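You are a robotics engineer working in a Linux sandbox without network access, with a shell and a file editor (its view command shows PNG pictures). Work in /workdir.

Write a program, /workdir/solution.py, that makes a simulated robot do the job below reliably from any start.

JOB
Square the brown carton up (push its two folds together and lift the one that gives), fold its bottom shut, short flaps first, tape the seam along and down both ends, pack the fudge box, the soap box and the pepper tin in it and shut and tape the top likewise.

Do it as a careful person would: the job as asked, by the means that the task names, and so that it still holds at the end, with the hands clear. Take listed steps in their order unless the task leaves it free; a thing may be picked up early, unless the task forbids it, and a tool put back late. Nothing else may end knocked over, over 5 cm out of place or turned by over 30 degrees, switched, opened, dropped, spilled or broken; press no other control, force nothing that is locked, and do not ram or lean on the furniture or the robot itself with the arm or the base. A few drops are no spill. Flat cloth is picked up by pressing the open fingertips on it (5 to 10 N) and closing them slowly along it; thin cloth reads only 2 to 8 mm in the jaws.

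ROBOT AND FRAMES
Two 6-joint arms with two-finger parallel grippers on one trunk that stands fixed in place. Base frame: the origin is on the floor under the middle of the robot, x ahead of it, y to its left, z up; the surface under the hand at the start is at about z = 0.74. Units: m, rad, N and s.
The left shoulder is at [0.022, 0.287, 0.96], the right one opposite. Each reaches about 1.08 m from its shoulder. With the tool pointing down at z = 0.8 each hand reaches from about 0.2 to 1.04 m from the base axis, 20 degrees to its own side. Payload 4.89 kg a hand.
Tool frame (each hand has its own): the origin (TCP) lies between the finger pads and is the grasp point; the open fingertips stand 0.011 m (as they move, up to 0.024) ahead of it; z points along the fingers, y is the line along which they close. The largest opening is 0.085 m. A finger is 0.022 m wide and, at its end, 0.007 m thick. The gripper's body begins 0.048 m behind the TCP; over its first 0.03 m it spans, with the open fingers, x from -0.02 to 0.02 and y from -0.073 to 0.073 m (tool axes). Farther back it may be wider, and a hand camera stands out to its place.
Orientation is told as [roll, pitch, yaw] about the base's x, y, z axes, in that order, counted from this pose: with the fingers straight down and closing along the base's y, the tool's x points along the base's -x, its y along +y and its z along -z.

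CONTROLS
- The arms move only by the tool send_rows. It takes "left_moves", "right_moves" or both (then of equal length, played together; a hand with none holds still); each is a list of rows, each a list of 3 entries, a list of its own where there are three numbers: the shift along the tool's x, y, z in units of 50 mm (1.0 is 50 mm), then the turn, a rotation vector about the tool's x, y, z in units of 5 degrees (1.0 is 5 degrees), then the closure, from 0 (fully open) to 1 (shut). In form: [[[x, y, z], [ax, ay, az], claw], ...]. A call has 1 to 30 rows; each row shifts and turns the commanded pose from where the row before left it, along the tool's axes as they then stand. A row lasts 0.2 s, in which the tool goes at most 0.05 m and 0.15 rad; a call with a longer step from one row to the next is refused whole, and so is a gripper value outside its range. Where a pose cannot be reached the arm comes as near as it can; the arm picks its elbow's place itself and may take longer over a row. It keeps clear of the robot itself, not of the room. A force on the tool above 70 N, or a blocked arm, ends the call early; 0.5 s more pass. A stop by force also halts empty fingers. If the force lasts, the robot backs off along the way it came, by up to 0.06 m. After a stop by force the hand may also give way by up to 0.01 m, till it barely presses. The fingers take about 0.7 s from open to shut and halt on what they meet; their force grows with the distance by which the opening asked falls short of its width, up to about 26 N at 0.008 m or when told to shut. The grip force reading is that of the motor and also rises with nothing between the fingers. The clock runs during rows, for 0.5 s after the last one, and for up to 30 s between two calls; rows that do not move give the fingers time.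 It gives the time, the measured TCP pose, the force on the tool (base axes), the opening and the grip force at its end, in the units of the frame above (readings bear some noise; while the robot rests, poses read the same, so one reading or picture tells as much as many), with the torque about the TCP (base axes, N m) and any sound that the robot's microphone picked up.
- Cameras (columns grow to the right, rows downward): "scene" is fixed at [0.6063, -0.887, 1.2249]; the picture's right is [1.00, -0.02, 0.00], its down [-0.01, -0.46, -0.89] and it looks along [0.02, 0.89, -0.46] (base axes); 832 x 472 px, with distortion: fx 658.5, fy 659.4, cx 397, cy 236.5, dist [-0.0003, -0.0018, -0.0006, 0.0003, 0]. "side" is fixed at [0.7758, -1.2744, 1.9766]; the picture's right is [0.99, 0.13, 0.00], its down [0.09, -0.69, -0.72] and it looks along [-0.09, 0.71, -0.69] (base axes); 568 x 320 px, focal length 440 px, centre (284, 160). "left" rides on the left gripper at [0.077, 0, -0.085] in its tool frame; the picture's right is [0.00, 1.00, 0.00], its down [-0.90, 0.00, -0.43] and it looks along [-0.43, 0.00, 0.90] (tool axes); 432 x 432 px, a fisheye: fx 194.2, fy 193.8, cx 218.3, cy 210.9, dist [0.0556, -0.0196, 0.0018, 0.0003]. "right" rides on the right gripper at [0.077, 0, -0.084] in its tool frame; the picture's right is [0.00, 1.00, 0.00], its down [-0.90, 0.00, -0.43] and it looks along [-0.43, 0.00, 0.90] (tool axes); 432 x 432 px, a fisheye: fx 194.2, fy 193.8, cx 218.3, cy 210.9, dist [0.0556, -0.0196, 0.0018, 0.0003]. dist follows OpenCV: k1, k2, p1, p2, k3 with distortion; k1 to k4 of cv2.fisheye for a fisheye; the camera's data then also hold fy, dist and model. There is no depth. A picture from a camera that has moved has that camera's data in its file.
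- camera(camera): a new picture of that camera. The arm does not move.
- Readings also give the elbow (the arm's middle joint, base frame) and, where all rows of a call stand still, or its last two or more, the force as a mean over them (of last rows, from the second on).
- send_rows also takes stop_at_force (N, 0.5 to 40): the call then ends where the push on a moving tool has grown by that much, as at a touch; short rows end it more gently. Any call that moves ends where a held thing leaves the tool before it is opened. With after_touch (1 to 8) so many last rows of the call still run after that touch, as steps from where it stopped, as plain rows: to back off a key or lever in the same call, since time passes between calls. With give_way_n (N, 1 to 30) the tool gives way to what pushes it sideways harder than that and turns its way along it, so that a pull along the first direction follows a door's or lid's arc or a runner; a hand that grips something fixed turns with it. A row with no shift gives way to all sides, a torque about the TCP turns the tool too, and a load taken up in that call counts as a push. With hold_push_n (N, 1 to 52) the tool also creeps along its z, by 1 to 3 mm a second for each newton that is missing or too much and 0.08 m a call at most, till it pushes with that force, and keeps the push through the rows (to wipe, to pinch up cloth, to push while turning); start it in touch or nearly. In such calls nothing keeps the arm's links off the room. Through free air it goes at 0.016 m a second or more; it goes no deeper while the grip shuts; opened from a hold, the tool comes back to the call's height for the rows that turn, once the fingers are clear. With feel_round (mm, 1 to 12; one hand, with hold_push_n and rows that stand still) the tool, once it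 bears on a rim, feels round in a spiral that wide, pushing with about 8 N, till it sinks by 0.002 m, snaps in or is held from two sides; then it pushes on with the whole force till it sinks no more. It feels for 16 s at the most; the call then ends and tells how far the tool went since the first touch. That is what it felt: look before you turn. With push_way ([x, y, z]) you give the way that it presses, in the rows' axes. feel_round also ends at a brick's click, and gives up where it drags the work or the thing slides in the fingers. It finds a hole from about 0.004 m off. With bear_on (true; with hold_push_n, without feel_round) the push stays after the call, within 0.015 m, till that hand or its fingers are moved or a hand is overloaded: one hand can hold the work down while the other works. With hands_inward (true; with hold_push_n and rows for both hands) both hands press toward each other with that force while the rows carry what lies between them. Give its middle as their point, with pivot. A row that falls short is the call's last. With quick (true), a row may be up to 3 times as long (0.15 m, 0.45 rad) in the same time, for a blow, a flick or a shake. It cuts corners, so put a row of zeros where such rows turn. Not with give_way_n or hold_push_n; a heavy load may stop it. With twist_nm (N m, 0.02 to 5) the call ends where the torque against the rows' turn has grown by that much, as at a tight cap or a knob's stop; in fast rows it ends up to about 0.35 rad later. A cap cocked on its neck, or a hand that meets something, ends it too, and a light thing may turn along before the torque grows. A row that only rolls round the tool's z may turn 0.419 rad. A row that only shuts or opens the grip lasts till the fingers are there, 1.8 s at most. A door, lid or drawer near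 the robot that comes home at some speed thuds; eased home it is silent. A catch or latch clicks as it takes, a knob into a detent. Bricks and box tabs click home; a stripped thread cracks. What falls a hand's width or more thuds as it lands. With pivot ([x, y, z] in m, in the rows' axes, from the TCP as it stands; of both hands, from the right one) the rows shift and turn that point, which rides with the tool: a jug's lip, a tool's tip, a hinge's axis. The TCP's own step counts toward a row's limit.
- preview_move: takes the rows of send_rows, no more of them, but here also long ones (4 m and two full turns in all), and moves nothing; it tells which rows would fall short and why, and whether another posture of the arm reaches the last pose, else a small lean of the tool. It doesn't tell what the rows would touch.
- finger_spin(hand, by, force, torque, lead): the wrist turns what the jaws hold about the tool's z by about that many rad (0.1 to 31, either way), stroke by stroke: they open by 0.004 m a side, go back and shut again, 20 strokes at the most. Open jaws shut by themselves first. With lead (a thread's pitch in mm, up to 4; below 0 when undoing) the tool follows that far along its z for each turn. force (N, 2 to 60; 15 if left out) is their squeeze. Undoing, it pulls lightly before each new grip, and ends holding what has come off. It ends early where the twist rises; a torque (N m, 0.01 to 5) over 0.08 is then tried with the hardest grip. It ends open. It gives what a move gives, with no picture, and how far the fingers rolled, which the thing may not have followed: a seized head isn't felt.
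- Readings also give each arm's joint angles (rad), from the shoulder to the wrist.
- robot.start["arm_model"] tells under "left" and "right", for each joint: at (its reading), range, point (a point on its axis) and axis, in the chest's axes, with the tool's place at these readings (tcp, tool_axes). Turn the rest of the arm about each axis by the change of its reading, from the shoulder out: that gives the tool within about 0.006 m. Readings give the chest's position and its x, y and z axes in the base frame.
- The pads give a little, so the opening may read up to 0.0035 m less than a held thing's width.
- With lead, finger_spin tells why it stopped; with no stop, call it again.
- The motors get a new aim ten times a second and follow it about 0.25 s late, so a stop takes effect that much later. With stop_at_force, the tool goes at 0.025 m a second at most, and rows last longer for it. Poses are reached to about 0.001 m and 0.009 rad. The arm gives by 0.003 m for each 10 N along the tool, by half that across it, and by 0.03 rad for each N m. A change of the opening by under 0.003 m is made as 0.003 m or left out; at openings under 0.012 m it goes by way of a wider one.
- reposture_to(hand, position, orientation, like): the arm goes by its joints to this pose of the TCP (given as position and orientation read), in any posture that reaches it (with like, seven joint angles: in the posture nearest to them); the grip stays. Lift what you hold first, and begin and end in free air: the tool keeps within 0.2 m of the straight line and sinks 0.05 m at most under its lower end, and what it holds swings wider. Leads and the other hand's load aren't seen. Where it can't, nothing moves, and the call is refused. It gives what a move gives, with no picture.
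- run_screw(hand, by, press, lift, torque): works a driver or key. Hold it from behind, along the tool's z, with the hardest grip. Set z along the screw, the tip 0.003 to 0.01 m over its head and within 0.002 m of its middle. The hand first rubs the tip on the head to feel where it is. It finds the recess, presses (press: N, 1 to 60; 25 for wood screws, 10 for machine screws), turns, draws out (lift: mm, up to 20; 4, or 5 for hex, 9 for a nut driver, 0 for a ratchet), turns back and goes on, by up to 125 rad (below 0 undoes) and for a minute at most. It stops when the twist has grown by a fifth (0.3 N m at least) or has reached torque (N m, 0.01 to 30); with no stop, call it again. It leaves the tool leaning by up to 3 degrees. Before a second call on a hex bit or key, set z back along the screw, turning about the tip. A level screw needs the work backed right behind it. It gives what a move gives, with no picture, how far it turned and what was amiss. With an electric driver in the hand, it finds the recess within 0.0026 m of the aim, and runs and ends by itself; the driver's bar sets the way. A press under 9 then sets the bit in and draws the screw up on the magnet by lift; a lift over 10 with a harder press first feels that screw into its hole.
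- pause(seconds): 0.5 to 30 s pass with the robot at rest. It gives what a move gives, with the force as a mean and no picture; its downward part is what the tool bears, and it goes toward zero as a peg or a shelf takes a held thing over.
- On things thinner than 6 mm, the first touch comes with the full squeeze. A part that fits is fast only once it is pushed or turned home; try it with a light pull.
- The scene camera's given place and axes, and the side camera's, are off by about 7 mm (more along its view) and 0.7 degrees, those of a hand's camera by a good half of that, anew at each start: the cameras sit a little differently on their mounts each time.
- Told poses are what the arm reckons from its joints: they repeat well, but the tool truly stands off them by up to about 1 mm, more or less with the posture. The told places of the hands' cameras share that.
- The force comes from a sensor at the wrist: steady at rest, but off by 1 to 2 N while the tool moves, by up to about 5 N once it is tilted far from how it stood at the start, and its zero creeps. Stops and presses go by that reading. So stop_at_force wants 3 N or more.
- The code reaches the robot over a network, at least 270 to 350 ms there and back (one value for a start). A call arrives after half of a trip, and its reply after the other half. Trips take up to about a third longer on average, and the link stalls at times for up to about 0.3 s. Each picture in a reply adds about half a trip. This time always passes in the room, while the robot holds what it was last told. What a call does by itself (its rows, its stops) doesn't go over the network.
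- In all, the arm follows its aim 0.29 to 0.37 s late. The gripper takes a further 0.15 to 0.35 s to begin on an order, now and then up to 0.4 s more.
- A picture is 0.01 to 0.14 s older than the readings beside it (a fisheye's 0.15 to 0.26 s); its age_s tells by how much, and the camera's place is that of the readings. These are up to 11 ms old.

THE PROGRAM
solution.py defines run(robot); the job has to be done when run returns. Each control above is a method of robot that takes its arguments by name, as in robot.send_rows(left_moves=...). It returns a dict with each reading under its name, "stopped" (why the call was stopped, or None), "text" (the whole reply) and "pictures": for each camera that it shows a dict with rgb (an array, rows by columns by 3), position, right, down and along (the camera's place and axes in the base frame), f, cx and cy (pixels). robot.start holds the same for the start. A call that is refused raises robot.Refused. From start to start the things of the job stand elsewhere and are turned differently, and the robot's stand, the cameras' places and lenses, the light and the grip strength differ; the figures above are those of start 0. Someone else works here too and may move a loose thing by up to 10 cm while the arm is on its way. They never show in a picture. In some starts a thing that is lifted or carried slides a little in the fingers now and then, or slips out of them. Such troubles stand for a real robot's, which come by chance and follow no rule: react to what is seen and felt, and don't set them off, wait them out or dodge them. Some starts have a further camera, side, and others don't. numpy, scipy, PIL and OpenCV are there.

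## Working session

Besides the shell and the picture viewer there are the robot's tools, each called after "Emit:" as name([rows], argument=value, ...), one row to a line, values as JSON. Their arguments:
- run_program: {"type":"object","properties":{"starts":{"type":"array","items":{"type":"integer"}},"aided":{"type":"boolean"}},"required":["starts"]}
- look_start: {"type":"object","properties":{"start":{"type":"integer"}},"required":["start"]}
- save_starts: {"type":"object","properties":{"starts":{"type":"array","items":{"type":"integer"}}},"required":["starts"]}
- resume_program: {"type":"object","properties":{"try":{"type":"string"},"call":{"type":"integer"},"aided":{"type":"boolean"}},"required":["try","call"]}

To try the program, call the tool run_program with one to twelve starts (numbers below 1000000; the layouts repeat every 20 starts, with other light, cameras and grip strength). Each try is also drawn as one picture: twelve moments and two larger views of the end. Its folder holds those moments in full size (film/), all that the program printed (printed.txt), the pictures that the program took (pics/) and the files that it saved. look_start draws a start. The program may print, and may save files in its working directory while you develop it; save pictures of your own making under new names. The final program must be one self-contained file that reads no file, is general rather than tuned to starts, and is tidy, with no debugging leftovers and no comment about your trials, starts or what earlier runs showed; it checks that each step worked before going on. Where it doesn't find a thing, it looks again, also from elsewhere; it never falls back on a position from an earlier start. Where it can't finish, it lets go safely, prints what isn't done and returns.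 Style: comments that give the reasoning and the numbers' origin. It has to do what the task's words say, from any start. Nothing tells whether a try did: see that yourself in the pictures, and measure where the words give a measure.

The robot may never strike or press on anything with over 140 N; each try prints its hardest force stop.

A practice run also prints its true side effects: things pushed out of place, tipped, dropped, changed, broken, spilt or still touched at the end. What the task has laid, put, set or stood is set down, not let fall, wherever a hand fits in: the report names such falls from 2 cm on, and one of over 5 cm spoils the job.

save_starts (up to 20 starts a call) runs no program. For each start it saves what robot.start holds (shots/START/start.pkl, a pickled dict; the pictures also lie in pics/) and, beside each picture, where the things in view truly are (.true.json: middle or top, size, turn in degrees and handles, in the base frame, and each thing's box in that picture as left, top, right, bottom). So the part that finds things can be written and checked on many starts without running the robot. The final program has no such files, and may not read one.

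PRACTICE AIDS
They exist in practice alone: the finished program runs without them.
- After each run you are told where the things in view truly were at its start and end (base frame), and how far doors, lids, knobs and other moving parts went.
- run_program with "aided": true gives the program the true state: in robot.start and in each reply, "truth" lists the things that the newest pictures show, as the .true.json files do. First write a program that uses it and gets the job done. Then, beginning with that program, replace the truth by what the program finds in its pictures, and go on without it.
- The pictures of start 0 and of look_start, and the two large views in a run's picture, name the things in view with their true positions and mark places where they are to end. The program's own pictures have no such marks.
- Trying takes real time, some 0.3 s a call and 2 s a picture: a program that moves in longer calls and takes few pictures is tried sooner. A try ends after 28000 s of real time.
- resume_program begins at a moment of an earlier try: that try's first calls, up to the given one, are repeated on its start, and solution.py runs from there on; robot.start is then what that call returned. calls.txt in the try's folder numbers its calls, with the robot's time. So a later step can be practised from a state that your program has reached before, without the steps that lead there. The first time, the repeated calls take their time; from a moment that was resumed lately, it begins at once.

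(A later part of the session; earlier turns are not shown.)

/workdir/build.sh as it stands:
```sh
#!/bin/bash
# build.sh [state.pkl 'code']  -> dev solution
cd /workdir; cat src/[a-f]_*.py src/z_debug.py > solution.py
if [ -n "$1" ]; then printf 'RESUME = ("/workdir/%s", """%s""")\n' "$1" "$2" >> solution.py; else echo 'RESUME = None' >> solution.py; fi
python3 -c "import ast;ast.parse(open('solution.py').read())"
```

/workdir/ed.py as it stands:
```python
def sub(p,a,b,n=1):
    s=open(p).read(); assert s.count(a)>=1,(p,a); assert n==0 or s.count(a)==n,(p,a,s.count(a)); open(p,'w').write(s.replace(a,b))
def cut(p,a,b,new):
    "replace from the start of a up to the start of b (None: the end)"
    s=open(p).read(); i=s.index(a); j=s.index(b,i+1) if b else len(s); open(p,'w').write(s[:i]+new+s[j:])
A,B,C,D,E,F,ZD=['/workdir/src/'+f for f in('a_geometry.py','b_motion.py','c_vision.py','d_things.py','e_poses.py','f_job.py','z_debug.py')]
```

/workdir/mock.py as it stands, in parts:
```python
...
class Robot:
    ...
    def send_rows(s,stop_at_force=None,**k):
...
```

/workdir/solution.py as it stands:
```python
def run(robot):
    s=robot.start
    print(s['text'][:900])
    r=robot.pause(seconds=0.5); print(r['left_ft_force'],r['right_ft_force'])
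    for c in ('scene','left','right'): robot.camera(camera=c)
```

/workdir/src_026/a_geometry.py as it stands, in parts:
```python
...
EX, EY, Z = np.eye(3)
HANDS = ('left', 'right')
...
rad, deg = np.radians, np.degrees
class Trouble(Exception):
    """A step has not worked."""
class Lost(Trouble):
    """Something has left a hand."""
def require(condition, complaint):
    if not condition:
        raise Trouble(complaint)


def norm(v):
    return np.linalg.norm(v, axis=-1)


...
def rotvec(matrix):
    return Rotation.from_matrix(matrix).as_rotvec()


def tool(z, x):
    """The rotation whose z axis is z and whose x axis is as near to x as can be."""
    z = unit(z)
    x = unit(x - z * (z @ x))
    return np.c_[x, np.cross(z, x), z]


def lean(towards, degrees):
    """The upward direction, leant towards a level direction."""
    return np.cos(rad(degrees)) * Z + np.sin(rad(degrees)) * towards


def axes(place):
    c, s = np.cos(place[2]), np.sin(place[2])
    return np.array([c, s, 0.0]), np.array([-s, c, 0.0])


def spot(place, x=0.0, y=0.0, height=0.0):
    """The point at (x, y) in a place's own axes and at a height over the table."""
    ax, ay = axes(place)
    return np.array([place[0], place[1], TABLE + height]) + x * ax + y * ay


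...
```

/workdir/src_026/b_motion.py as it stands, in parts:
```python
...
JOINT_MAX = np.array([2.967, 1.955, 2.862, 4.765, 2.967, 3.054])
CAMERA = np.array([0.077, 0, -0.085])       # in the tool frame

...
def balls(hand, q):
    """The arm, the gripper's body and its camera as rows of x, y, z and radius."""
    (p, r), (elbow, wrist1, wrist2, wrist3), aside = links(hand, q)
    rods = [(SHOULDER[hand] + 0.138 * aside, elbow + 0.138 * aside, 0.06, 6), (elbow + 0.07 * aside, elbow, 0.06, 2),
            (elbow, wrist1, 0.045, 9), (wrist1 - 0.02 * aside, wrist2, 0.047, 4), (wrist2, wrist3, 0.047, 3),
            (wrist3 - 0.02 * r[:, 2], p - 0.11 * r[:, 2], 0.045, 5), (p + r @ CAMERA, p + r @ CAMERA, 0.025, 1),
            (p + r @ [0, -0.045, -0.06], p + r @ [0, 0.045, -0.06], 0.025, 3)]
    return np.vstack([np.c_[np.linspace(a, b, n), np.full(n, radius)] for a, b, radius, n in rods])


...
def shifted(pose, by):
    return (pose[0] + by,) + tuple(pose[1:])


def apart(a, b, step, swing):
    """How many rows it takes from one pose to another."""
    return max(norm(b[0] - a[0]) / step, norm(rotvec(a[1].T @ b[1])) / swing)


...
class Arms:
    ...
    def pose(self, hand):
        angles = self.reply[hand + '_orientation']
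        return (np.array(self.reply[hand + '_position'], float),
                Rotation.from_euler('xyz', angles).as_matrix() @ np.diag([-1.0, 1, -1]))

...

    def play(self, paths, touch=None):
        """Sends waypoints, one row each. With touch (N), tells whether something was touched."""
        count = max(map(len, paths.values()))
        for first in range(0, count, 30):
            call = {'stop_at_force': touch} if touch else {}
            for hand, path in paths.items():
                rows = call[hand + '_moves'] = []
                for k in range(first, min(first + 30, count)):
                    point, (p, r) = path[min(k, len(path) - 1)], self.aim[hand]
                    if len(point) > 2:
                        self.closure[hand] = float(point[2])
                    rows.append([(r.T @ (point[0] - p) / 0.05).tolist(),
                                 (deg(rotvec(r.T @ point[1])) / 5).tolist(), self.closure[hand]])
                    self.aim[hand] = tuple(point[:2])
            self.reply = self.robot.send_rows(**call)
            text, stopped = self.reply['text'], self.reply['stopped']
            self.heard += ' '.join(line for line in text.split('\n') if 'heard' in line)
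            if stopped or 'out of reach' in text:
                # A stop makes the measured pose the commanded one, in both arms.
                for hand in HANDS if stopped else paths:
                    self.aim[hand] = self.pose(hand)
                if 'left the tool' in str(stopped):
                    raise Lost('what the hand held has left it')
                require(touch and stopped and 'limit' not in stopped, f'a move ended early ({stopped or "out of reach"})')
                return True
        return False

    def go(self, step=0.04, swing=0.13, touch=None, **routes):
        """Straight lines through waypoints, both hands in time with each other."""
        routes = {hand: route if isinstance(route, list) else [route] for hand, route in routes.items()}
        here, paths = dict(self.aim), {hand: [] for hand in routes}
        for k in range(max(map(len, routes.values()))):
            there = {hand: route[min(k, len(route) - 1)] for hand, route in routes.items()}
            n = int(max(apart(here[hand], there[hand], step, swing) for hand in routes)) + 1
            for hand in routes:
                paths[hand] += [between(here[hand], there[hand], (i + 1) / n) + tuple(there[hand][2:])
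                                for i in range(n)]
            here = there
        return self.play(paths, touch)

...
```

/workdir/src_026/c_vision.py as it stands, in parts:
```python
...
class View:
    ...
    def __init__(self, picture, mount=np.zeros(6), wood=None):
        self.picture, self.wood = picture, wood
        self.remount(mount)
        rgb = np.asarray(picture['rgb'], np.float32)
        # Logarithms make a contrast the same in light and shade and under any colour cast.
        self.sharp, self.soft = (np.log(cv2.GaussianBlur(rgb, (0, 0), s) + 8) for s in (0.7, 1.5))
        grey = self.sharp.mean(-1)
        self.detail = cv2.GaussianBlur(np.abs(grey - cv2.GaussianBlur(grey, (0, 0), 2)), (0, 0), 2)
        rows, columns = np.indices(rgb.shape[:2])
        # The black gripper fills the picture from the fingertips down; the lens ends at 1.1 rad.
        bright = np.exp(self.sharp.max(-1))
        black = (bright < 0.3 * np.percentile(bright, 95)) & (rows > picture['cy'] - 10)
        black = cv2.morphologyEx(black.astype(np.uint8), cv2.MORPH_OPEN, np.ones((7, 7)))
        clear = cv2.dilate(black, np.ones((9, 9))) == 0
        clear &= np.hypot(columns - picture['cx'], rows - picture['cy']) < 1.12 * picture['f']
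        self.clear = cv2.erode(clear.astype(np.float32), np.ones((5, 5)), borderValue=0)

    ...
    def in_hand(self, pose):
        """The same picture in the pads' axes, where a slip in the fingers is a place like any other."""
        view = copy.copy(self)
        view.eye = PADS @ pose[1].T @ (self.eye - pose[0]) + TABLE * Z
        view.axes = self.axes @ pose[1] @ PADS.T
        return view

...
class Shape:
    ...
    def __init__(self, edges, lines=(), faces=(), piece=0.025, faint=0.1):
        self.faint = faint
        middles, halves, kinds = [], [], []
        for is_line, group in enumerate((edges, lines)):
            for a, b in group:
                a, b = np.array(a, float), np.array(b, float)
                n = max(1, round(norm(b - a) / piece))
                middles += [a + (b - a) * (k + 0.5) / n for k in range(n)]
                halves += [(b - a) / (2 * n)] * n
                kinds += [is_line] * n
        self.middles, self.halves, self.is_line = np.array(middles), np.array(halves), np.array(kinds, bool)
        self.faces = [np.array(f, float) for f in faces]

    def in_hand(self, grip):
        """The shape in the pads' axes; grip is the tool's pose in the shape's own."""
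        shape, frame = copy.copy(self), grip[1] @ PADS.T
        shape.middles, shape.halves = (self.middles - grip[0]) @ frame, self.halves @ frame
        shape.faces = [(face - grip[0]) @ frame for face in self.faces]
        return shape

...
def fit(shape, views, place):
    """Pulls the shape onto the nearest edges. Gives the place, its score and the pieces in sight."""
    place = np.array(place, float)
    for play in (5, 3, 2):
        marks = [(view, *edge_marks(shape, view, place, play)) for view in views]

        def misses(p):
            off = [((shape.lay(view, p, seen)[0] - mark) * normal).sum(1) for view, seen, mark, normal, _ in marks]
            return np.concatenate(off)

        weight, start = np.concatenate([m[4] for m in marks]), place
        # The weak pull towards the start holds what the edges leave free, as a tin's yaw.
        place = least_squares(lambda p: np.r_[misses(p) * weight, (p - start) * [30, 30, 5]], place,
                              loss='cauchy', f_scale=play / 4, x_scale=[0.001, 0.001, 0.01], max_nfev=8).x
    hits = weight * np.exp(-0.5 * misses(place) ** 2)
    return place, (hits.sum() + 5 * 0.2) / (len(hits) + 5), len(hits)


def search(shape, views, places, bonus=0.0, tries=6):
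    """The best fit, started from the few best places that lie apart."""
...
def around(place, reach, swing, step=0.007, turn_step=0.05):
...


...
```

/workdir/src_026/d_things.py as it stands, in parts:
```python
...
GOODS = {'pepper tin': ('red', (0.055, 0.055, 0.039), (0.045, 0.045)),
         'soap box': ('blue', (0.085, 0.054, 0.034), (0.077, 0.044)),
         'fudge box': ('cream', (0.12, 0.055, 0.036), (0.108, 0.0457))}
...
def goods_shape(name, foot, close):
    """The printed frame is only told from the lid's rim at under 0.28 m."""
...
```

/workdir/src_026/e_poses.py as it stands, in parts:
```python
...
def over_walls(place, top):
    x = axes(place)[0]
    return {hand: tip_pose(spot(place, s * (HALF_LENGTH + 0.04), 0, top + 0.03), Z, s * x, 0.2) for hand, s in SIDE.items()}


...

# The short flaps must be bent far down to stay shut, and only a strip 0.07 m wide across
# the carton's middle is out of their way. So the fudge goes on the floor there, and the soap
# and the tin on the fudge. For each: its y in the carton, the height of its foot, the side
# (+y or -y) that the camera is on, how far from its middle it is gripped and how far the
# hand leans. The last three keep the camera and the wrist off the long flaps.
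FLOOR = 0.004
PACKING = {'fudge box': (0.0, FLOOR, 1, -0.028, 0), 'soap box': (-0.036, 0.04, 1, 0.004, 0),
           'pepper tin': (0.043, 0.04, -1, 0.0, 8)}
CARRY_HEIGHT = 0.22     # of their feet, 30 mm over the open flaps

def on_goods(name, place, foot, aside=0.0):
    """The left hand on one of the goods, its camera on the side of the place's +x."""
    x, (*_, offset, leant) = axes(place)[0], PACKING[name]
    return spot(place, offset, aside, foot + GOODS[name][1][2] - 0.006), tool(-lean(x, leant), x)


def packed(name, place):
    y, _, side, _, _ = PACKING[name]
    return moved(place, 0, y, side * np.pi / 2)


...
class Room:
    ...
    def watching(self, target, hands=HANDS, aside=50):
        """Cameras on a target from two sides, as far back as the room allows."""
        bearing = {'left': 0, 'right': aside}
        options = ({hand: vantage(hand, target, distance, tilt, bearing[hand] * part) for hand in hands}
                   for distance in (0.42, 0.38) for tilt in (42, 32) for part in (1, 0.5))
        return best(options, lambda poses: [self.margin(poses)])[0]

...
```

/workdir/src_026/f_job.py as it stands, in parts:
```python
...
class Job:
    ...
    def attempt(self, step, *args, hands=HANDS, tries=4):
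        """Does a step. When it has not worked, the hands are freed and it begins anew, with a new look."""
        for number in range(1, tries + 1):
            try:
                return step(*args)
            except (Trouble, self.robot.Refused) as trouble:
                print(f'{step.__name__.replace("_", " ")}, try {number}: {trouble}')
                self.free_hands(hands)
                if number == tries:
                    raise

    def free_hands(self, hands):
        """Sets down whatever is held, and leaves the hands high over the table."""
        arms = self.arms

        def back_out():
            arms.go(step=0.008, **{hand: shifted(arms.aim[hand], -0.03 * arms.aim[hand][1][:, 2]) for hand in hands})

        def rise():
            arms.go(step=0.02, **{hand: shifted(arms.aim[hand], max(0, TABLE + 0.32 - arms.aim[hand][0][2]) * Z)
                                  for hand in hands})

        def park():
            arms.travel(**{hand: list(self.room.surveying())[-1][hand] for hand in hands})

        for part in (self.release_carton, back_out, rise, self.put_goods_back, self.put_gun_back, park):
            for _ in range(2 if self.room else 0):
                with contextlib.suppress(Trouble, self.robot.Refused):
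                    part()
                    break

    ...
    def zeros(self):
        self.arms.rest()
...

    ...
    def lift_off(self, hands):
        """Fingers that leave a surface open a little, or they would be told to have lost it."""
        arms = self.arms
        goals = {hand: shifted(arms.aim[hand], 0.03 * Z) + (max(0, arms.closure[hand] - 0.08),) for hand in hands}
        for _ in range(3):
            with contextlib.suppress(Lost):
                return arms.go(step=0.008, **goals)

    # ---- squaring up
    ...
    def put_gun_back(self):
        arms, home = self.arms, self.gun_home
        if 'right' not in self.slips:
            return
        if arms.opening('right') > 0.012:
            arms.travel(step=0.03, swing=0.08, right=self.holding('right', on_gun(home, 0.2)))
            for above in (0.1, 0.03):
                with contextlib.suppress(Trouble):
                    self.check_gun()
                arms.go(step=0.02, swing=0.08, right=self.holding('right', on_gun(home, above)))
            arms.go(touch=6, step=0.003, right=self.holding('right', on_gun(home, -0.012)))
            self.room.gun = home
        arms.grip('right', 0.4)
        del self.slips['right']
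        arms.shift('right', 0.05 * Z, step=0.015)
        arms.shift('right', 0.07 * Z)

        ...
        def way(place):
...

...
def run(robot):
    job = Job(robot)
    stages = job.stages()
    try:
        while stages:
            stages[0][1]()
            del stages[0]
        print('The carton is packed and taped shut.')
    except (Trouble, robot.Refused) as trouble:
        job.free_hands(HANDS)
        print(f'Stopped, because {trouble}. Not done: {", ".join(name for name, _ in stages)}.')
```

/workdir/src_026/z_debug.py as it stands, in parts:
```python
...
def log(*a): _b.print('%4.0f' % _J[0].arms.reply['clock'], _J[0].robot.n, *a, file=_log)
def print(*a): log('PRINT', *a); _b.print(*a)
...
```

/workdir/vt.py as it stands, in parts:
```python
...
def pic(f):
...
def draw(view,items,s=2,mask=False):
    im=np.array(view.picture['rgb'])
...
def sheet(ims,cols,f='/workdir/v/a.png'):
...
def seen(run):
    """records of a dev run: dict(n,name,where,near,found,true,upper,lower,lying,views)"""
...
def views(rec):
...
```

Emit:
resume_program(try="026_start7", call=262)

```text
start 7: the program ran to its end; ended at 561 s after 4 calls; force stops 0; side effects: carton right is still touched; carton left is still touched; picture: runs/027_start7/film.png
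truly, at the start (base frame, m): brown carton middle [0.633, -0.088, 0.742], turned -45.0 degrees; fudge box middle [0.539, 0.241, 0.767], turned 144.0 degrees; brown carton inside top [0.601, -0.12, 0.828], turned -45.0 degrees; soap box middle [0.474, 0.153, 0.766], turned 144.0 degrees; pepper tin middle [0.409, 0.064, 0.768], turned 144.0 degrees; open gear bag middle [0.654, 0.35, 0.794]; brown carton front bottom flap middle [0.567, -0.155, 0.742], turned to 0.0 degrees (shut 90.0, open 0.0); brown carton left bottom flap middle [0.544, -0.127, 0.749], turned to 0.0 degrees (shut 90.0, open 0.0); brown carton back bottom flap middle [0.687, -0.275, 0.752], turned to 0.0 degrees (shut 90.0, open 0.0); carton leaflet middle [0.908, 0.152, 0.873], turned -45.0 degrees; brown carton right bottom flap middle [0.714, -0.297, 0.745], turned to -0.0 degrees (shut 90.0, open 0.0); narrow board middle [0.474, 0.153, 0.744], turned 144.0 degrees; brown carton left wall middle [0.608, -0.064, 0.749], turned to 2.0 degrees (shut 90.0, open 0.0); brown carton back wall middle [0.753, -0.209, 0.752], turned to 178.0 degrees (shut 90.0, open 0.0); brown carton right wall middle [0.778, -0.234, 0.745], turned to 2.0 degrees (shut 90.0, open 0.0); brown carton left top flap middle [0.672, 0.0, 0.749], turned to 0.0 degrees (shut 90.0, open 0.0)
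truly, at the end (base frame, m): brown carton middle [0.633, -0.182, 0.975], turned -49.0 degrees; fudge box middle [0.539, 0.241, 0.767], turned 144.0 degrees; brown carton inside top [0.705, -0.121, 0.952], turned -49.0 degrees; soap box middle [0.474, 0.153, 0.766], turned 144.0 degrees; pepper tin middle [0.409, 0.064, 0.768], turned 144.0 degrees; brown carton right wall middle [0.764, -0.234, 0.923], turned to 89.6 degrees (shut 90.0, open 0.0); brown carton left wall middle [0.605, -0.049, 0.913], turned to 89.6 degrees (shut 90.0, open 0.0); brown carton left bottom flap middle [0.655, -0.061, 0.95], turned to 91.6 degrees (shut 90.0, open 0.0); brown carton right bottom flap middle [0.758, -0.18, 0.957], turned to 90.0 degrees (shut 90.0, open 0.0); brown carton right top flap middle [0.721, -0.274, 0.855], turned to -0.0 degrees (shut 90.0, open 0.0); brown carton left top flap middle [0.562, -0.089, 0.845], turned to -0.0 degrees (shut 90.0, open 0.0); brown carton front bottom flap middle [0.682, -0.139, 0.985], turned to 90.2 degrees (shut 90.0, open 0.0); brown carton back bottom flap middle [0.735, -0.098, 0.928], turned to 90.2 degrees (shut 90.0, open 0.0); brown carton back wall middle [0.736, -0.101, 0.861], turned to 90.4 degrees (shut 90.0, open 0.0); brown carton front top flap middle [0.588, -0.224, 0.904], turned to 0.8 degrees (shut 90.0, open 0.0); brown carton back top flap middle [0.691, -0.143, 0.791], turned to 1.0 degrees (shut 90.0, open 0.0)
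truly, parts that move: brown carton front bottom flap turns from 90 (shut) to 0 (open) degrees: 0 at the start, 0 to 90.4 on the way, 90.2 at the end; brown carton left bottom flap turns from 90 (shut) to 0 (open) degrees: 0 at the start, 0 to 152 on the way, 91.6 at the end; brown carton back bottom flap turns from 90 (shut) to 0 (open) degrees: 0 at the start, 0 to 90.4 on the way, 90.2 at the end; brown carton right bottom flap turns from 90 (shut) to 0 (open) degrees: -0 at the start, -0 to 149.3 on the way, 90 at the end; brown carton left wall turns from 90 (shut) to 0 (open) degrees: 2 at the start, 2 to 134.9 on the way, 89.6 at the end; brown carton back wall turns from 90 (shut) to 0 (open) degrees: 178 at the start, 45.1 to 178 on the way, 90.4 at the end; brown carton right wall turns from 90 (shut) to 0 (open) degrees: 2 at the start, 2 to 134.9 on the way, 89.6 at the end; brown carton left top flap turns from 90 (shut) to 0 (open) degrees: 0 at the start, 0 to 0 on the way, -0 at the end
clock: 558.5
left_position: [0.59, -0.0385, 0.9286]
left_orientation: [0.189, -0.354, -0.932]
left_ft_force: [-1.8, 1.7, -0.2]
left_ft_torque: [0.03, 0.01, -0.07]
left_opening: 0.0683
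left_grasp_force: 0.1
left_joint angles: [0.536, 0.452, 0.0, 1.742, 2.592, 1.613, -0.372]
left_elbow: [0.216, 0.319, 1.3421]
right_position: [0.7726, -0.2496, 0.9299]
right_orientation: [-0.646, -0.305, 2.517]
right_ft_force: [1.7, -1.7, -1.2]
right_ft_torque: [0.0, -0.02, -0.01]
right_opening: 0.0686
right_grasp_force: 0.7
right_joint angles: [-0.173, 0.572, 0.0, 1.562, 2.196, 0.867, -2.564]
right_elbow: [0.2881, -0.453, 1.317]
left joints allow a turn about the tool's z of: [2.618, -3.316]
right joints allow a turn about the tool's z of: [5.585, -0.349]
chest position: [-0.0, -0.0, 0.9598]
chest axes: [[1.0, 0.0, 0.0], [0.0, 1.0, 0.0], [0.0, 0.0, 1.0]]
stopped in row 11 (left hand): the held thing left th
[-1.1, 2.7, -0.3] [0.7, -2.2, -1.2]
```

```bash
cd /workdir && cat > t10.py <<'E'
from vt import *
ims=[]
fs=[f for f in sorted(glob.glob('runs/026_start17/pics/*left.png')) if '/000_' not in f][:4]
ims+=[draw(pic(f),[],1) for f in fs[1:]]
r=[r for r in seen('026_start6') if r['name']=='taped'][0]; ims+=[draw(v,[],1) for v in views(r)]
for run,ns in (('026_start13',(287,322,438)),):
    for r in seen(run):
        if r['n'] in ns and r['name'].startswith('slip'):
            name=r['name'][5:]; v=views(r)[0].in_hand(r['extra']); sh=goods_shape(name,0,True).in_hand(on_goods(name,np.zeros(3),-TABLE))
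            ims.append(draw(v,[(sh,np.zeros(3))],1))
sheet(ims[:8],4)
E
python3 t10.py; grep -B3 -A1 "has not come to stand" runs/026_start13/log.txt | grep -v "find_carton\|>>"| cut -c1-150; sed -n 287,290p runs/026_start13/calls.txt
```

```text
 613 287 check_goods<pack slip 0.71/15 [ 2.  -0.3 -5.4] true dz dx [-2.  0.  0.]
 613 288   ! set_down<pack ['touch']
 622 288 PRINT pack, try 1: the soap box has not come to stand
 640 294   ! set_down<put_goods_back<free_hands ['touch']
--
 745 349 check_goods<pack slip 0.50/13 [ 2.9 -2.7 -5.1] true dz dx [ 1. -7.  0.]
 745 350   ! set_down<pack ['touch']
 749 350 PRINT pack, try 4: the soap box has not come to stand
 754 354   ! set_down<put_goods_back<free_hands ['touch']
--
 794 370 check_goods<pack slip 0.65/23 [ 1.1 -1.3 -0.4] true dz dx [ 0. -0.  0.]
 794 371   ! set_down<pack ['touch']
 803 371 PRINT pack, try 5: the soap box has not come to stand
 818 377   ! set_down<put_goods_back<free_hands ['touch']
--
 894 414 check_goods<pack slip 0.53/8 [ 2.3 -0.1  1.2] true dz dx [1. 0. 0.]
 903 416   ! set_down<pack ['touch']
 905 416 PRINT pack, try 1: the pepper tin has not come to stand
 924 422   ! set_down<put_goods_back<free_hands ['touch']
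287 613.5 s camera
288 621.5 s send_rows
289 623.3 s send_rows
290 626.2 s send_rows
```

View /workdir/v/a.png

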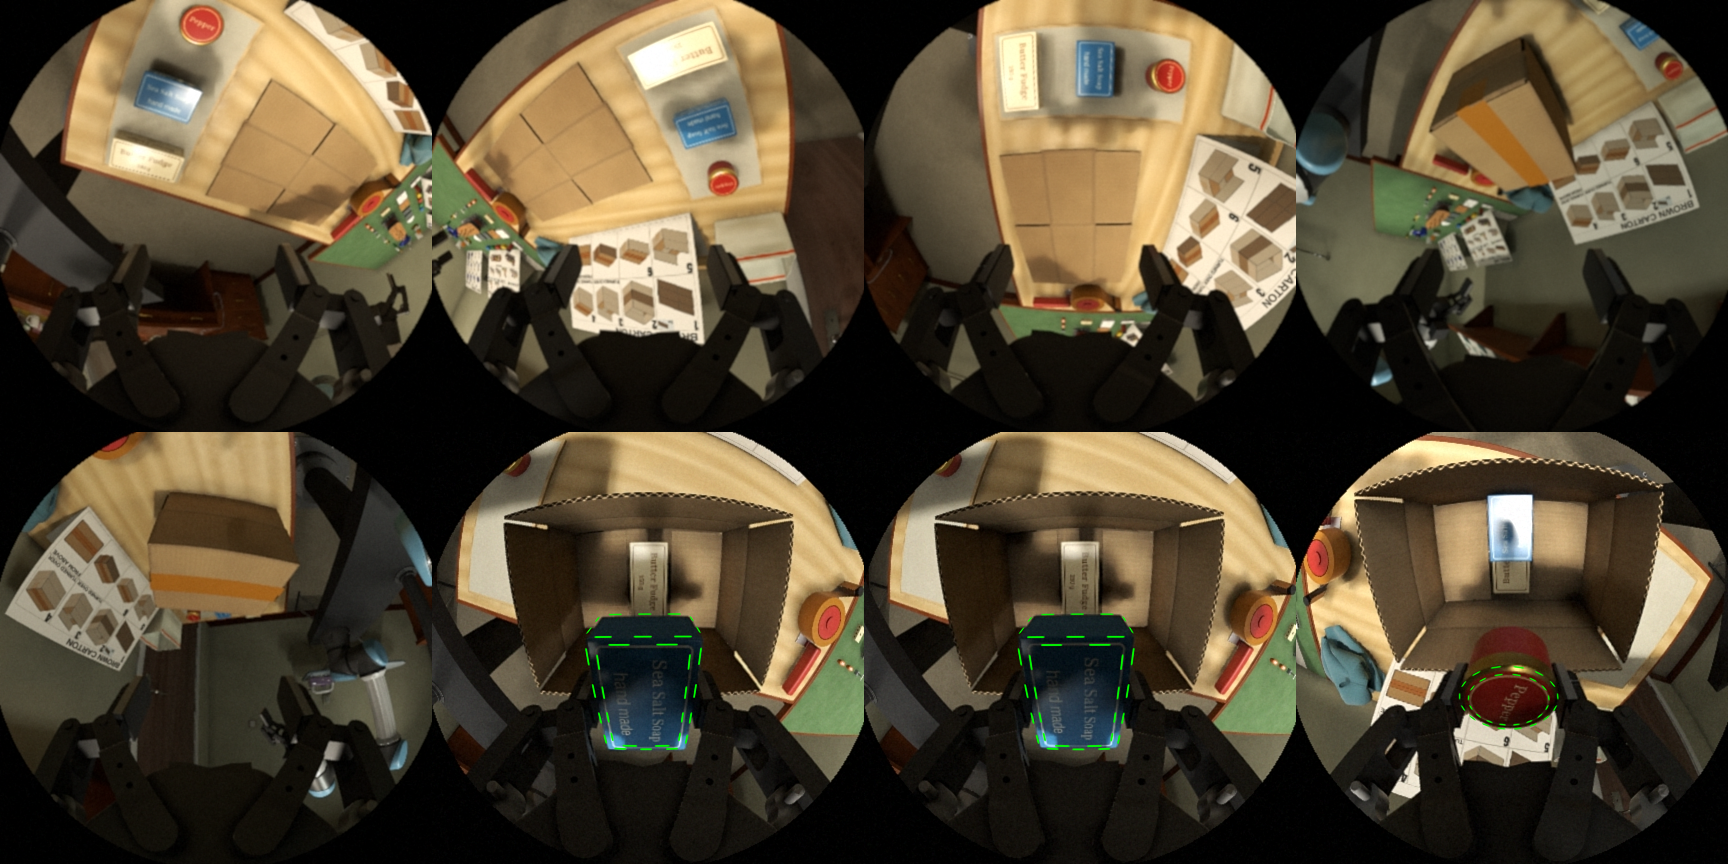

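```bash
cd /workdir && ./build.sh runs/026_start13/state_357.pkl 'a=self.arms; a.aim={h:a.pose(h) for h in HANDS}; a.closure["left"]=1; _b.print(self.robot.start["text"][:330]); _b.print(to_own(_true("carton",0),a.pose("left")[0]), a.pose("left")[1].T@Z); c=_true("carton",0); x,y=axes(c); t=spot(c,0,-0.02,0.19); a.travel(right=vantage("right",t,0.3,72,75)); self.robot.camera(camera="right"); self.robot.camera(camera="scene"); self.robot.camera(camera="left"); _b.print(to_own(_true("carton",0),a.pose("left")[0]))'
```

```text
(no output)
```

Emit:
resume_program(try="026_start13", call=371, aided=true)

```text
start 13: the program ran to its end; ended at 803 s after 0 calls; force stops 0; side effects: carton back top is still touched; gift soap is still touched; picture: runs/028_start13/film.png
truly, at the start (base frame, m): brown carton middle [0.633, -0.018, 0.742], turned -45.0 degrees; fudge box middle [0.385, 0.103, 0.767], turned -45.0 degrees; brown carton inside top [0.601, -0.049, 0.828], turned -45.0 degrees; soap box middle [0.463, 0.18, 0.766], turned -45.0 degrees; pepper tin middle [0.541, 0.258, 0.768], turned -45.0 degrees; brown carton back bottom flap middle [0.687, -0.204, 0.752], turned to 0.0 degrees (shut 90.0, open 0.0); brown carton right bottom flap middle [0.714, -0.226, 0.745], turned to -0.0 degrees (shut 90.0, open 0.0); brown carton back wall middle [0.753, -0.138, 0.752], turned to 178.0 degrees (shut 90.0, open 0.0); open gear bag middle [0.654, 0.421, 0.794]; brown carton back top flap middle [0.819, -0.071, 0.752], turned to 0.0 degrees (shut 90.0, open 0.0); brown carton front bottom flap middle [0.567, -0.084, 0.742], turned to 0.0 degrees (shut 90.0, open 0.0); narrow board middle [0.463, 0.18, 0.744], turned -45.0 degrees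; brown carton left bottom flap middle [0.544, -0.056, 0.749], turned to 0.0 degrees (shut 90.0, open 0.0); red tape gun middle [0.936, -0.301, 0.769], turned 45.0 degrees; brown carton left wall middle [0.608, 0.007, 0.749], turned to 2.0 degrees (shut 90.0, open 0.0); brown carton front top flap middle [0.699, 0.049, 0.742], turned to 0.0 degrees (shut 90.0, open 0.0)
truly, at the end (base frame, m): brown carton middle [0.684, 0.015, 0.792], turned -26.0 degrees; fudge box middle [0.646, -0.063, 0.762], turned -116.0 degrees; brown carton inside top [0.646, -0.063, 0.748], turned -26.0 degrees; soap box middle [0.63, -0.097, 0.834], turned -115.0 degrees; pepper tin middle [0.541, 0.258, 0.768], turned -45.0 degrees; brown carton back top flap middle [0.61, -0.142, 0.886], turned to 1.2 degrees (shut 90.0, open 0.0); brown carton back wall middle [0.61, -0.142, 0.792], turned to 90.6 degrees (shut 90.0, open 0.0); brown carton back bottom flap middle [0.629, -0.103, 0.742], turned to 90.0 degrees (shut 90.0, open 0.0); brown carton front top flap middle [0.683, 0.014, 0.886], turned to 1.0 degrees (shut 90.0, open 0.0); brown carton front bottom flap middle [0.665, -0.024, 0.742], turned to 90.0 degrees (shut 90.0, open 0.0); brown carton left top flap middle [0.538, -0.012, 0.882], turned to 1.4 degrees (shut 90.0, open 0.0); brown carton left bottom flap middle [0.576, -0.029, 0.745], turned to 89.8 degrees (shut 90.0, open 0.0); brown carton right top flap middle [0.756, -0.116, 0.882], turned to 1.4 degrees (shut 90.0, open 0.0); brown carton right bottom flap middle [0.718, -0.098, 0.746], turned to 91.0 degrees (shut 90.0, open 0.0); brown carton left wall middle [0.537, -0.011, 0.792], turned to 89.4 degrees (shut 90.0, open 0.0); brown carton right wall middle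 [0.757, -0.116, 0.792], turned to 89.4 degrees (shut 90.0, open 0.0)
truly, parts that move: brown carton back bottom flap turns from 90 (shut) to 0 (open) degrees: 0 at the start, 0 to 90.3 on the way, 90 at the end; brown carton right bottom flap turns from 90 (shut) to 0 (open) degrees: -0 at the start, -0 to 156.5 on the way, 91 at the end; brown carton back wall turns from 90 (shut) to 0 (open) degrees: 178 at the start, 45.9 to 178 on the way, 90.6 at the end; brown carton back top flap turns from 90 (shut) to 0 (open) degrees: 0 at the start, 0 to 1.4 on the way, 1.2 at the end; brown carton front bottom flap turns from 90 (shut) to 0 (open) degrees: 0 at the start, 0 to 90.3 on the way, 90 at the end; brown carton left bottom flap turns from 90 (shut) to 0 (open) degrees: 0 at the start, 0 to 145.7 on the way, 89.8 at the end; brown carton left wall turns from 90 (shut) to 0 (open) degrees: 2 at the start, 2 to 134.1 on the way, 89.4 at the end; brown carton front top flap turns from 90 (shut) to 0 (open) degrees: 0 at the start, 0 to 1.1 on the way, 1 at the end
clock: 803.1
left_position: [0.6312, -0.0932, 0.8455]
left_orientation: [0.0, 0.007, -2.014]
left_ft_force: [0.5, -0.1, -1.2]
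left_ft_torque: [0.01, 0.08, 0.0]
left_opening: 0.054
left_grasp_force: 34.3
left_joint angles: [0.559, 0.794, 0.0, 1.225, 2.019, 1.578, -1.456]
left_elbow: [0.313, 0.2529, 1.2578]
right_position: [0.8498
[nan nan nan] [ 0.007 -0.    -1.   ]
FAILED Trouble('a place is out of reach')
```

```bash
cd /workdir && python3 -c "
from PIL import Image
import glob
a=Image.open(sorted(glob.glob('runs/028_start13/film/*'))[-1]); print(a.size)
b=Image.open('runs/026_start13/film/09_'+[f for f in __import__('os').listdir('runs/026_start13/film') if f.startswith('09')][0][3:])
w=Image.new('RGB',(1400,700)); w.paste(a.crop((270,40,620,390)).resize((700,700),Image.LANCZOS),(0,0)); w.paste(b.crop((270,40,620,390)).resize((700,700),Image.LANCZOS),(700,0)); w.save('v/a.png')"
```

```text
(640, 400)
```

View /workdir/v/a.png

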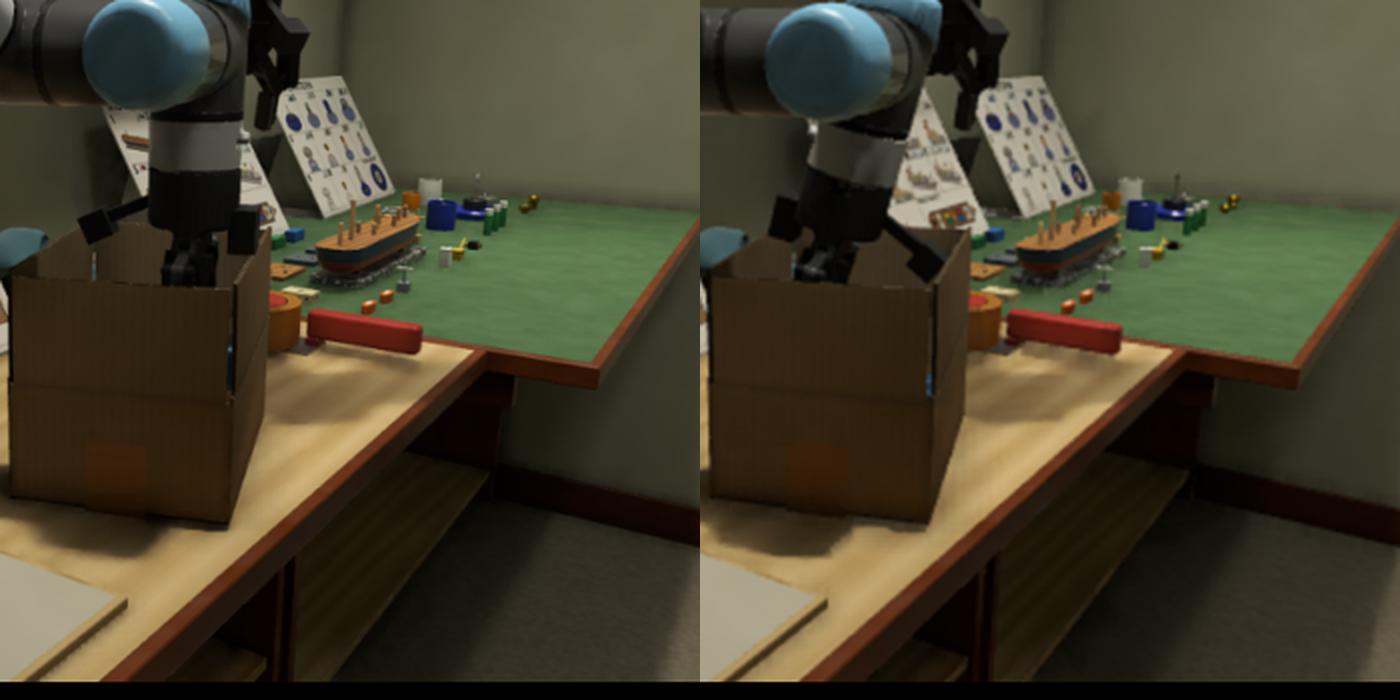

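```bash
cd /workdir && cat > e1.py <<'E'
from ed import *
# --- resume after a stop that only says a finger has left a surface
cut(B,"    def play(self","    def go(self",'''    def send(self, paths, touch):
        call = {'stop_at_force': touch} if touch else {}
        for hand, path in paths.items():
            rows = call[hand + '_moves'] = []
            for point in path:
                p, r = self.aim[hand]
                self.aim[hand] = tuple(point[:2])
                self.closure[hand] = float(point[2]) if len(point) > 2 else self.closure[hand]
                rows.append([(r.T @ (point[0] - p) / 0.05).tolist(), (deg(rotvec(r.T @ point[1])) / 5).tolist(),
                             self.closure[hand]])
        try:
            self.reply = self.robot.send_rows(**call)
        except self.robot.Refused as refusal:
            raise Trouble(f'a move is refused ({refusal})')
        self.heard += ' '.join(line for line in self.reply['text'].split('\\n') if 'heard' in line)
        return self.reply['stopped'] or 'out of reach' * ('out of reach' in self.reply['text'])

    def play(self, paths, touch=None):
        """Sends waypoints, one row each. With touch (N), tells whether something was touched."""
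        count, done, halts = max(map(len, paths.values())), 0, 0
        while done < count:
            part, before = {hand: path[done:done + 30] for hand, path in paths.items()}, dict(self.aim)
            try:
                stopped = self.send(part, touch)
            except Trouble:
                self.aim = before
                raise
            if not stopped:
                done += 30
                continue
            # A stop makes the measured pose the commanded one, in both arms.
            self.aim.update({hand: self.pose(hand) for hand in (HANDS if self.reply['stopped'] else paths)})
            if 'left the tool' not in stopped:
                require(touch and self.reply['stopped'] and 'limit' not in stopped, f'a move ended early ({stopped})')
                return True
            halts += 1
            if halts > 6 or any(f'{hand} hand' in stopped and self.closure[hand] == 1 for hand in HANDS):
                raise Lost('what the hand held has left it')
            # Open fingers have merely left some card. Both arms take up their aims, and so their push, again.
            done += int(np.argmin(sum(np.array([apart(self.aim[hand], point, 0.05, 0.15) for point in path])
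                                      for hand, path in part.items())))
            paths = {hand: paths.get(hand, [before[hand]] * count) for hand in HANDS}
        return False

''')
sub(F,"""        goals = {hand: shifted(arms.aim[hand], 0.03 * Z) + (max(0, arms.closure[hand] - 0.08),) for hand in hands}
        for _ in range(3):
            with contextlib.suppress(Lost):
                return arms.go(step=0.008, **goals)
""","""        arms.go(step=0.008, **{hand: shifted(arms.aim[hand], 0.03 * Z) + (max(0, arms.closure[hand] - 0.08),)
                               for hand in hands})
""")
sub(F,"except (Trouble, self.robot.Refused) as trouble:","except Trouble as trouble:")
sub(F,"contextlib.suppress(Trouble, self.robot.Refused)","contextlib.suppress(Trouble)")
sub(F,"except (Trouble, robot.Refused) as trouble:","except Trouble as trouble:")
# --- the block opposite the camera
sub(B,"""            (p + r @ [0, -0.045, -0.06], p + r @ [0, 0.045, -0.06], 0.025, 3)]""","""            (p + r @ [0, -0.045, -0.06], p + r @ [0, 0.045, -0.06], 0.025, 3), (p + r @ BOSS, p + r @ BOSS, 0.018, 1)]""")
sub(B,"CAMERA = np.array([0.077, 0, -0.085])       # in the tool frame","# In the tool frame: the camera, and a block that stands out on the other side.\nCAMERA, BOSS = np.array([0.077, 0, -0.085]), np.array([-0.038, 0, -0.1])")
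cut(E,"# The short flaps must be bent far down","CARRY_HEIGHT =",'''# The short flaps must be bent far down to stay shut, and only a strip 0.07 m wide across
# the carton's middle is out of their way. So the fudge goes on the floor there, and the soap
# and the tin on the fudge. For each: its y in the carton, the height of its foot, the side
# (+y or -y) that the camera is on and how far from its middle it is gripped. The hand is
# 0.154 m wide over its camera and has to pass between long flaps 0.166 m apart: leant by
# 15 degrees it is narrower, and it has 9 mm to either side with its TCP 0.043 m off the middle.
FLOOR, PACKING_LEAN = 0.004, 15
PACKING = {'fudge box': (0.0, FLOOR, 1, -0.043), 'soap box': (-0.036, 0.04, 1, -0.007), 'pepper tin': (0.043, 0.04, -1, 0.0)}
''')
sub(E,"""    x, (*_, offset, leant) = axes(place)[0], PACKING[name]
    return spot(place, offset, aside, foot + GOODS[name][1][2] - 0.006), tool(-lean(x, leant), x)
""","""    x = axes(place)[0]
    return spot(place, PACKING[name][3], aside, foot + GOODS[name][1][2] - 0.006), tool(-lean(x, PACKING_LEAN), x)
""")
sub(E,"y, _, side, _, _ = PACKING[name]","y, _, side, _ = PACKING[name]")
# --- mask, pull
sub(C,"""        black = (bright < 0.3 * np.percentile(bright, 95)) & (rows > picture['cy'] - 10)
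""","""        black = (bright < 0.3 * np.percentile(bright, 95)) & (np.ptp(self.soft, axis=-1) < 0.8) & (rows > picture['cy'] - 10)
""")
sub(C,"""        self.faint = faint
""","""        self.faint = faint
        self.pull = [30, 30, 5]     # pixels for a metre or a radian that a fit strays from its start
""")
sub(C,"(p - start) * [30, 30, 5]]","(p - start) * shape.pull]")
sub(E,"""                   for distance in (0.42, 0.38) for tilt in (42, 32) for part in (1, 0.5))""","""                   for part in (1, 0.8, 0.5) for tilt in (42, 32) for distance in (0.42, 0.38, 0.33))""")
E
python3 e1.py; cat > t13.py <<'E'
from vt import *
for run in ('026_start13','026_start11'):
  for r in seen(run):
    if r['name'].startswith('slip') and 'gun' not in r['name']:
        name=r['name'][5:]; v=views(r)[0].in_hand(r['extra']); out=[]
        off,leant={'fudge box':(-.028,0),'soap box':(.004,0),'pepper tin':(0,8)}[name]
        grip=(np.array([off,0,GOODS[name][1][2]-.006]),tool(-lean(EX,leant),EX))
        for sw,pull in ((.27,5),(0,100)):
            sh=goods_shape(name,0,True).in_hand(grip); sh.pull=[30,30,pull]
            places=around(np.zeros(3),.018,sw,.002,.03); far=norm(places*[1,1,.07])
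            p,s,n=search(sh,[v],places,-4*far,tries=4); out.append('%.2f/%d %s'%(s,n,(p*[1e3,1e3,57.3]).round(1)))
        t=[l for l in open(f'runs/{run}/log.txt') if l.split()[1]==str(r['n']) and 'true dz' in l][0].split('true dz dx')[1].strip()
        print(name,*out,t)
ims=[draw(views(r)[0],[],1,True) for run,n in (('026_start13',287),('026_start13',438),('026_start7',257),('026_start17',289)) for r in seen(run) if r['n']==n and r['name']!='carton' or r['n']==n==257]
sheet(ims[:4],4)
E
python3 t13.py
```

```text
fudge box 0.68/42 [ 1.1  1.  -0.2] 0.68/42 [ 1.1  1.  -0.2] [0. 2. 0.]
soap box 0.69/14 [ 2.3 -0.3 -5.9] 0.65/17 [-0.7 -1.2 -0.1] [-2.  0.  0.]
soap box 0.68/23 [-1.1 -1.   3. ] 0.66/23 [ 0.7 -0.8  0.1] [-0.  0.  0.]
soap box 0.50/13 [ 2.9 -2.7 -5.1] 0.54/12 [ -0.1 -17.4  -0.1] [ 1. -7.  0.]
soap box 0.65/23 [ 1.1 -1.3 -0.4] 0.65/23 [ 0.8 -1.4  0. ] [ 0. -0.  0.]
soap box 0.71/25 [-1.6 -1.5  4.3] 0.68/23 [ 1.1 -1.2  0.1] [0. 0. 0.]
pepper tin 0.64/26 [ 3.3 -0.8  0.9] 0.64/26 [ 3.5 -1.   0.7] [1. 0. 0.]
pepper tin 0.65/26 [ 2.8 -2.7  1.1] 0.65/26 [ 3.2 -3.1  0.7] [-0. -1. -0.]
fudge box 0.63/44 [ 4.6 -1.   0.8] 0.63/44 [ 4.7 -0.9  0.1] [ 1. -0. -0.]
soap box 0.56/21 [ 2.2 -2.1 -0.5] 0.58/21 [ 1.7 -2.   0. ] [-2. -8. -0.]
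soap box 0.71/25 [ 0.  -1.3  6.5] 0.66/27 [ 4.8 -1.5  0.3] [0. 0. 1.]
pepper tin 0.59/26 [ 3.7 -5.6  3.3] 0.58/27 [ 4.3 -5.6  1.4] [-2. -3.  0.]
```

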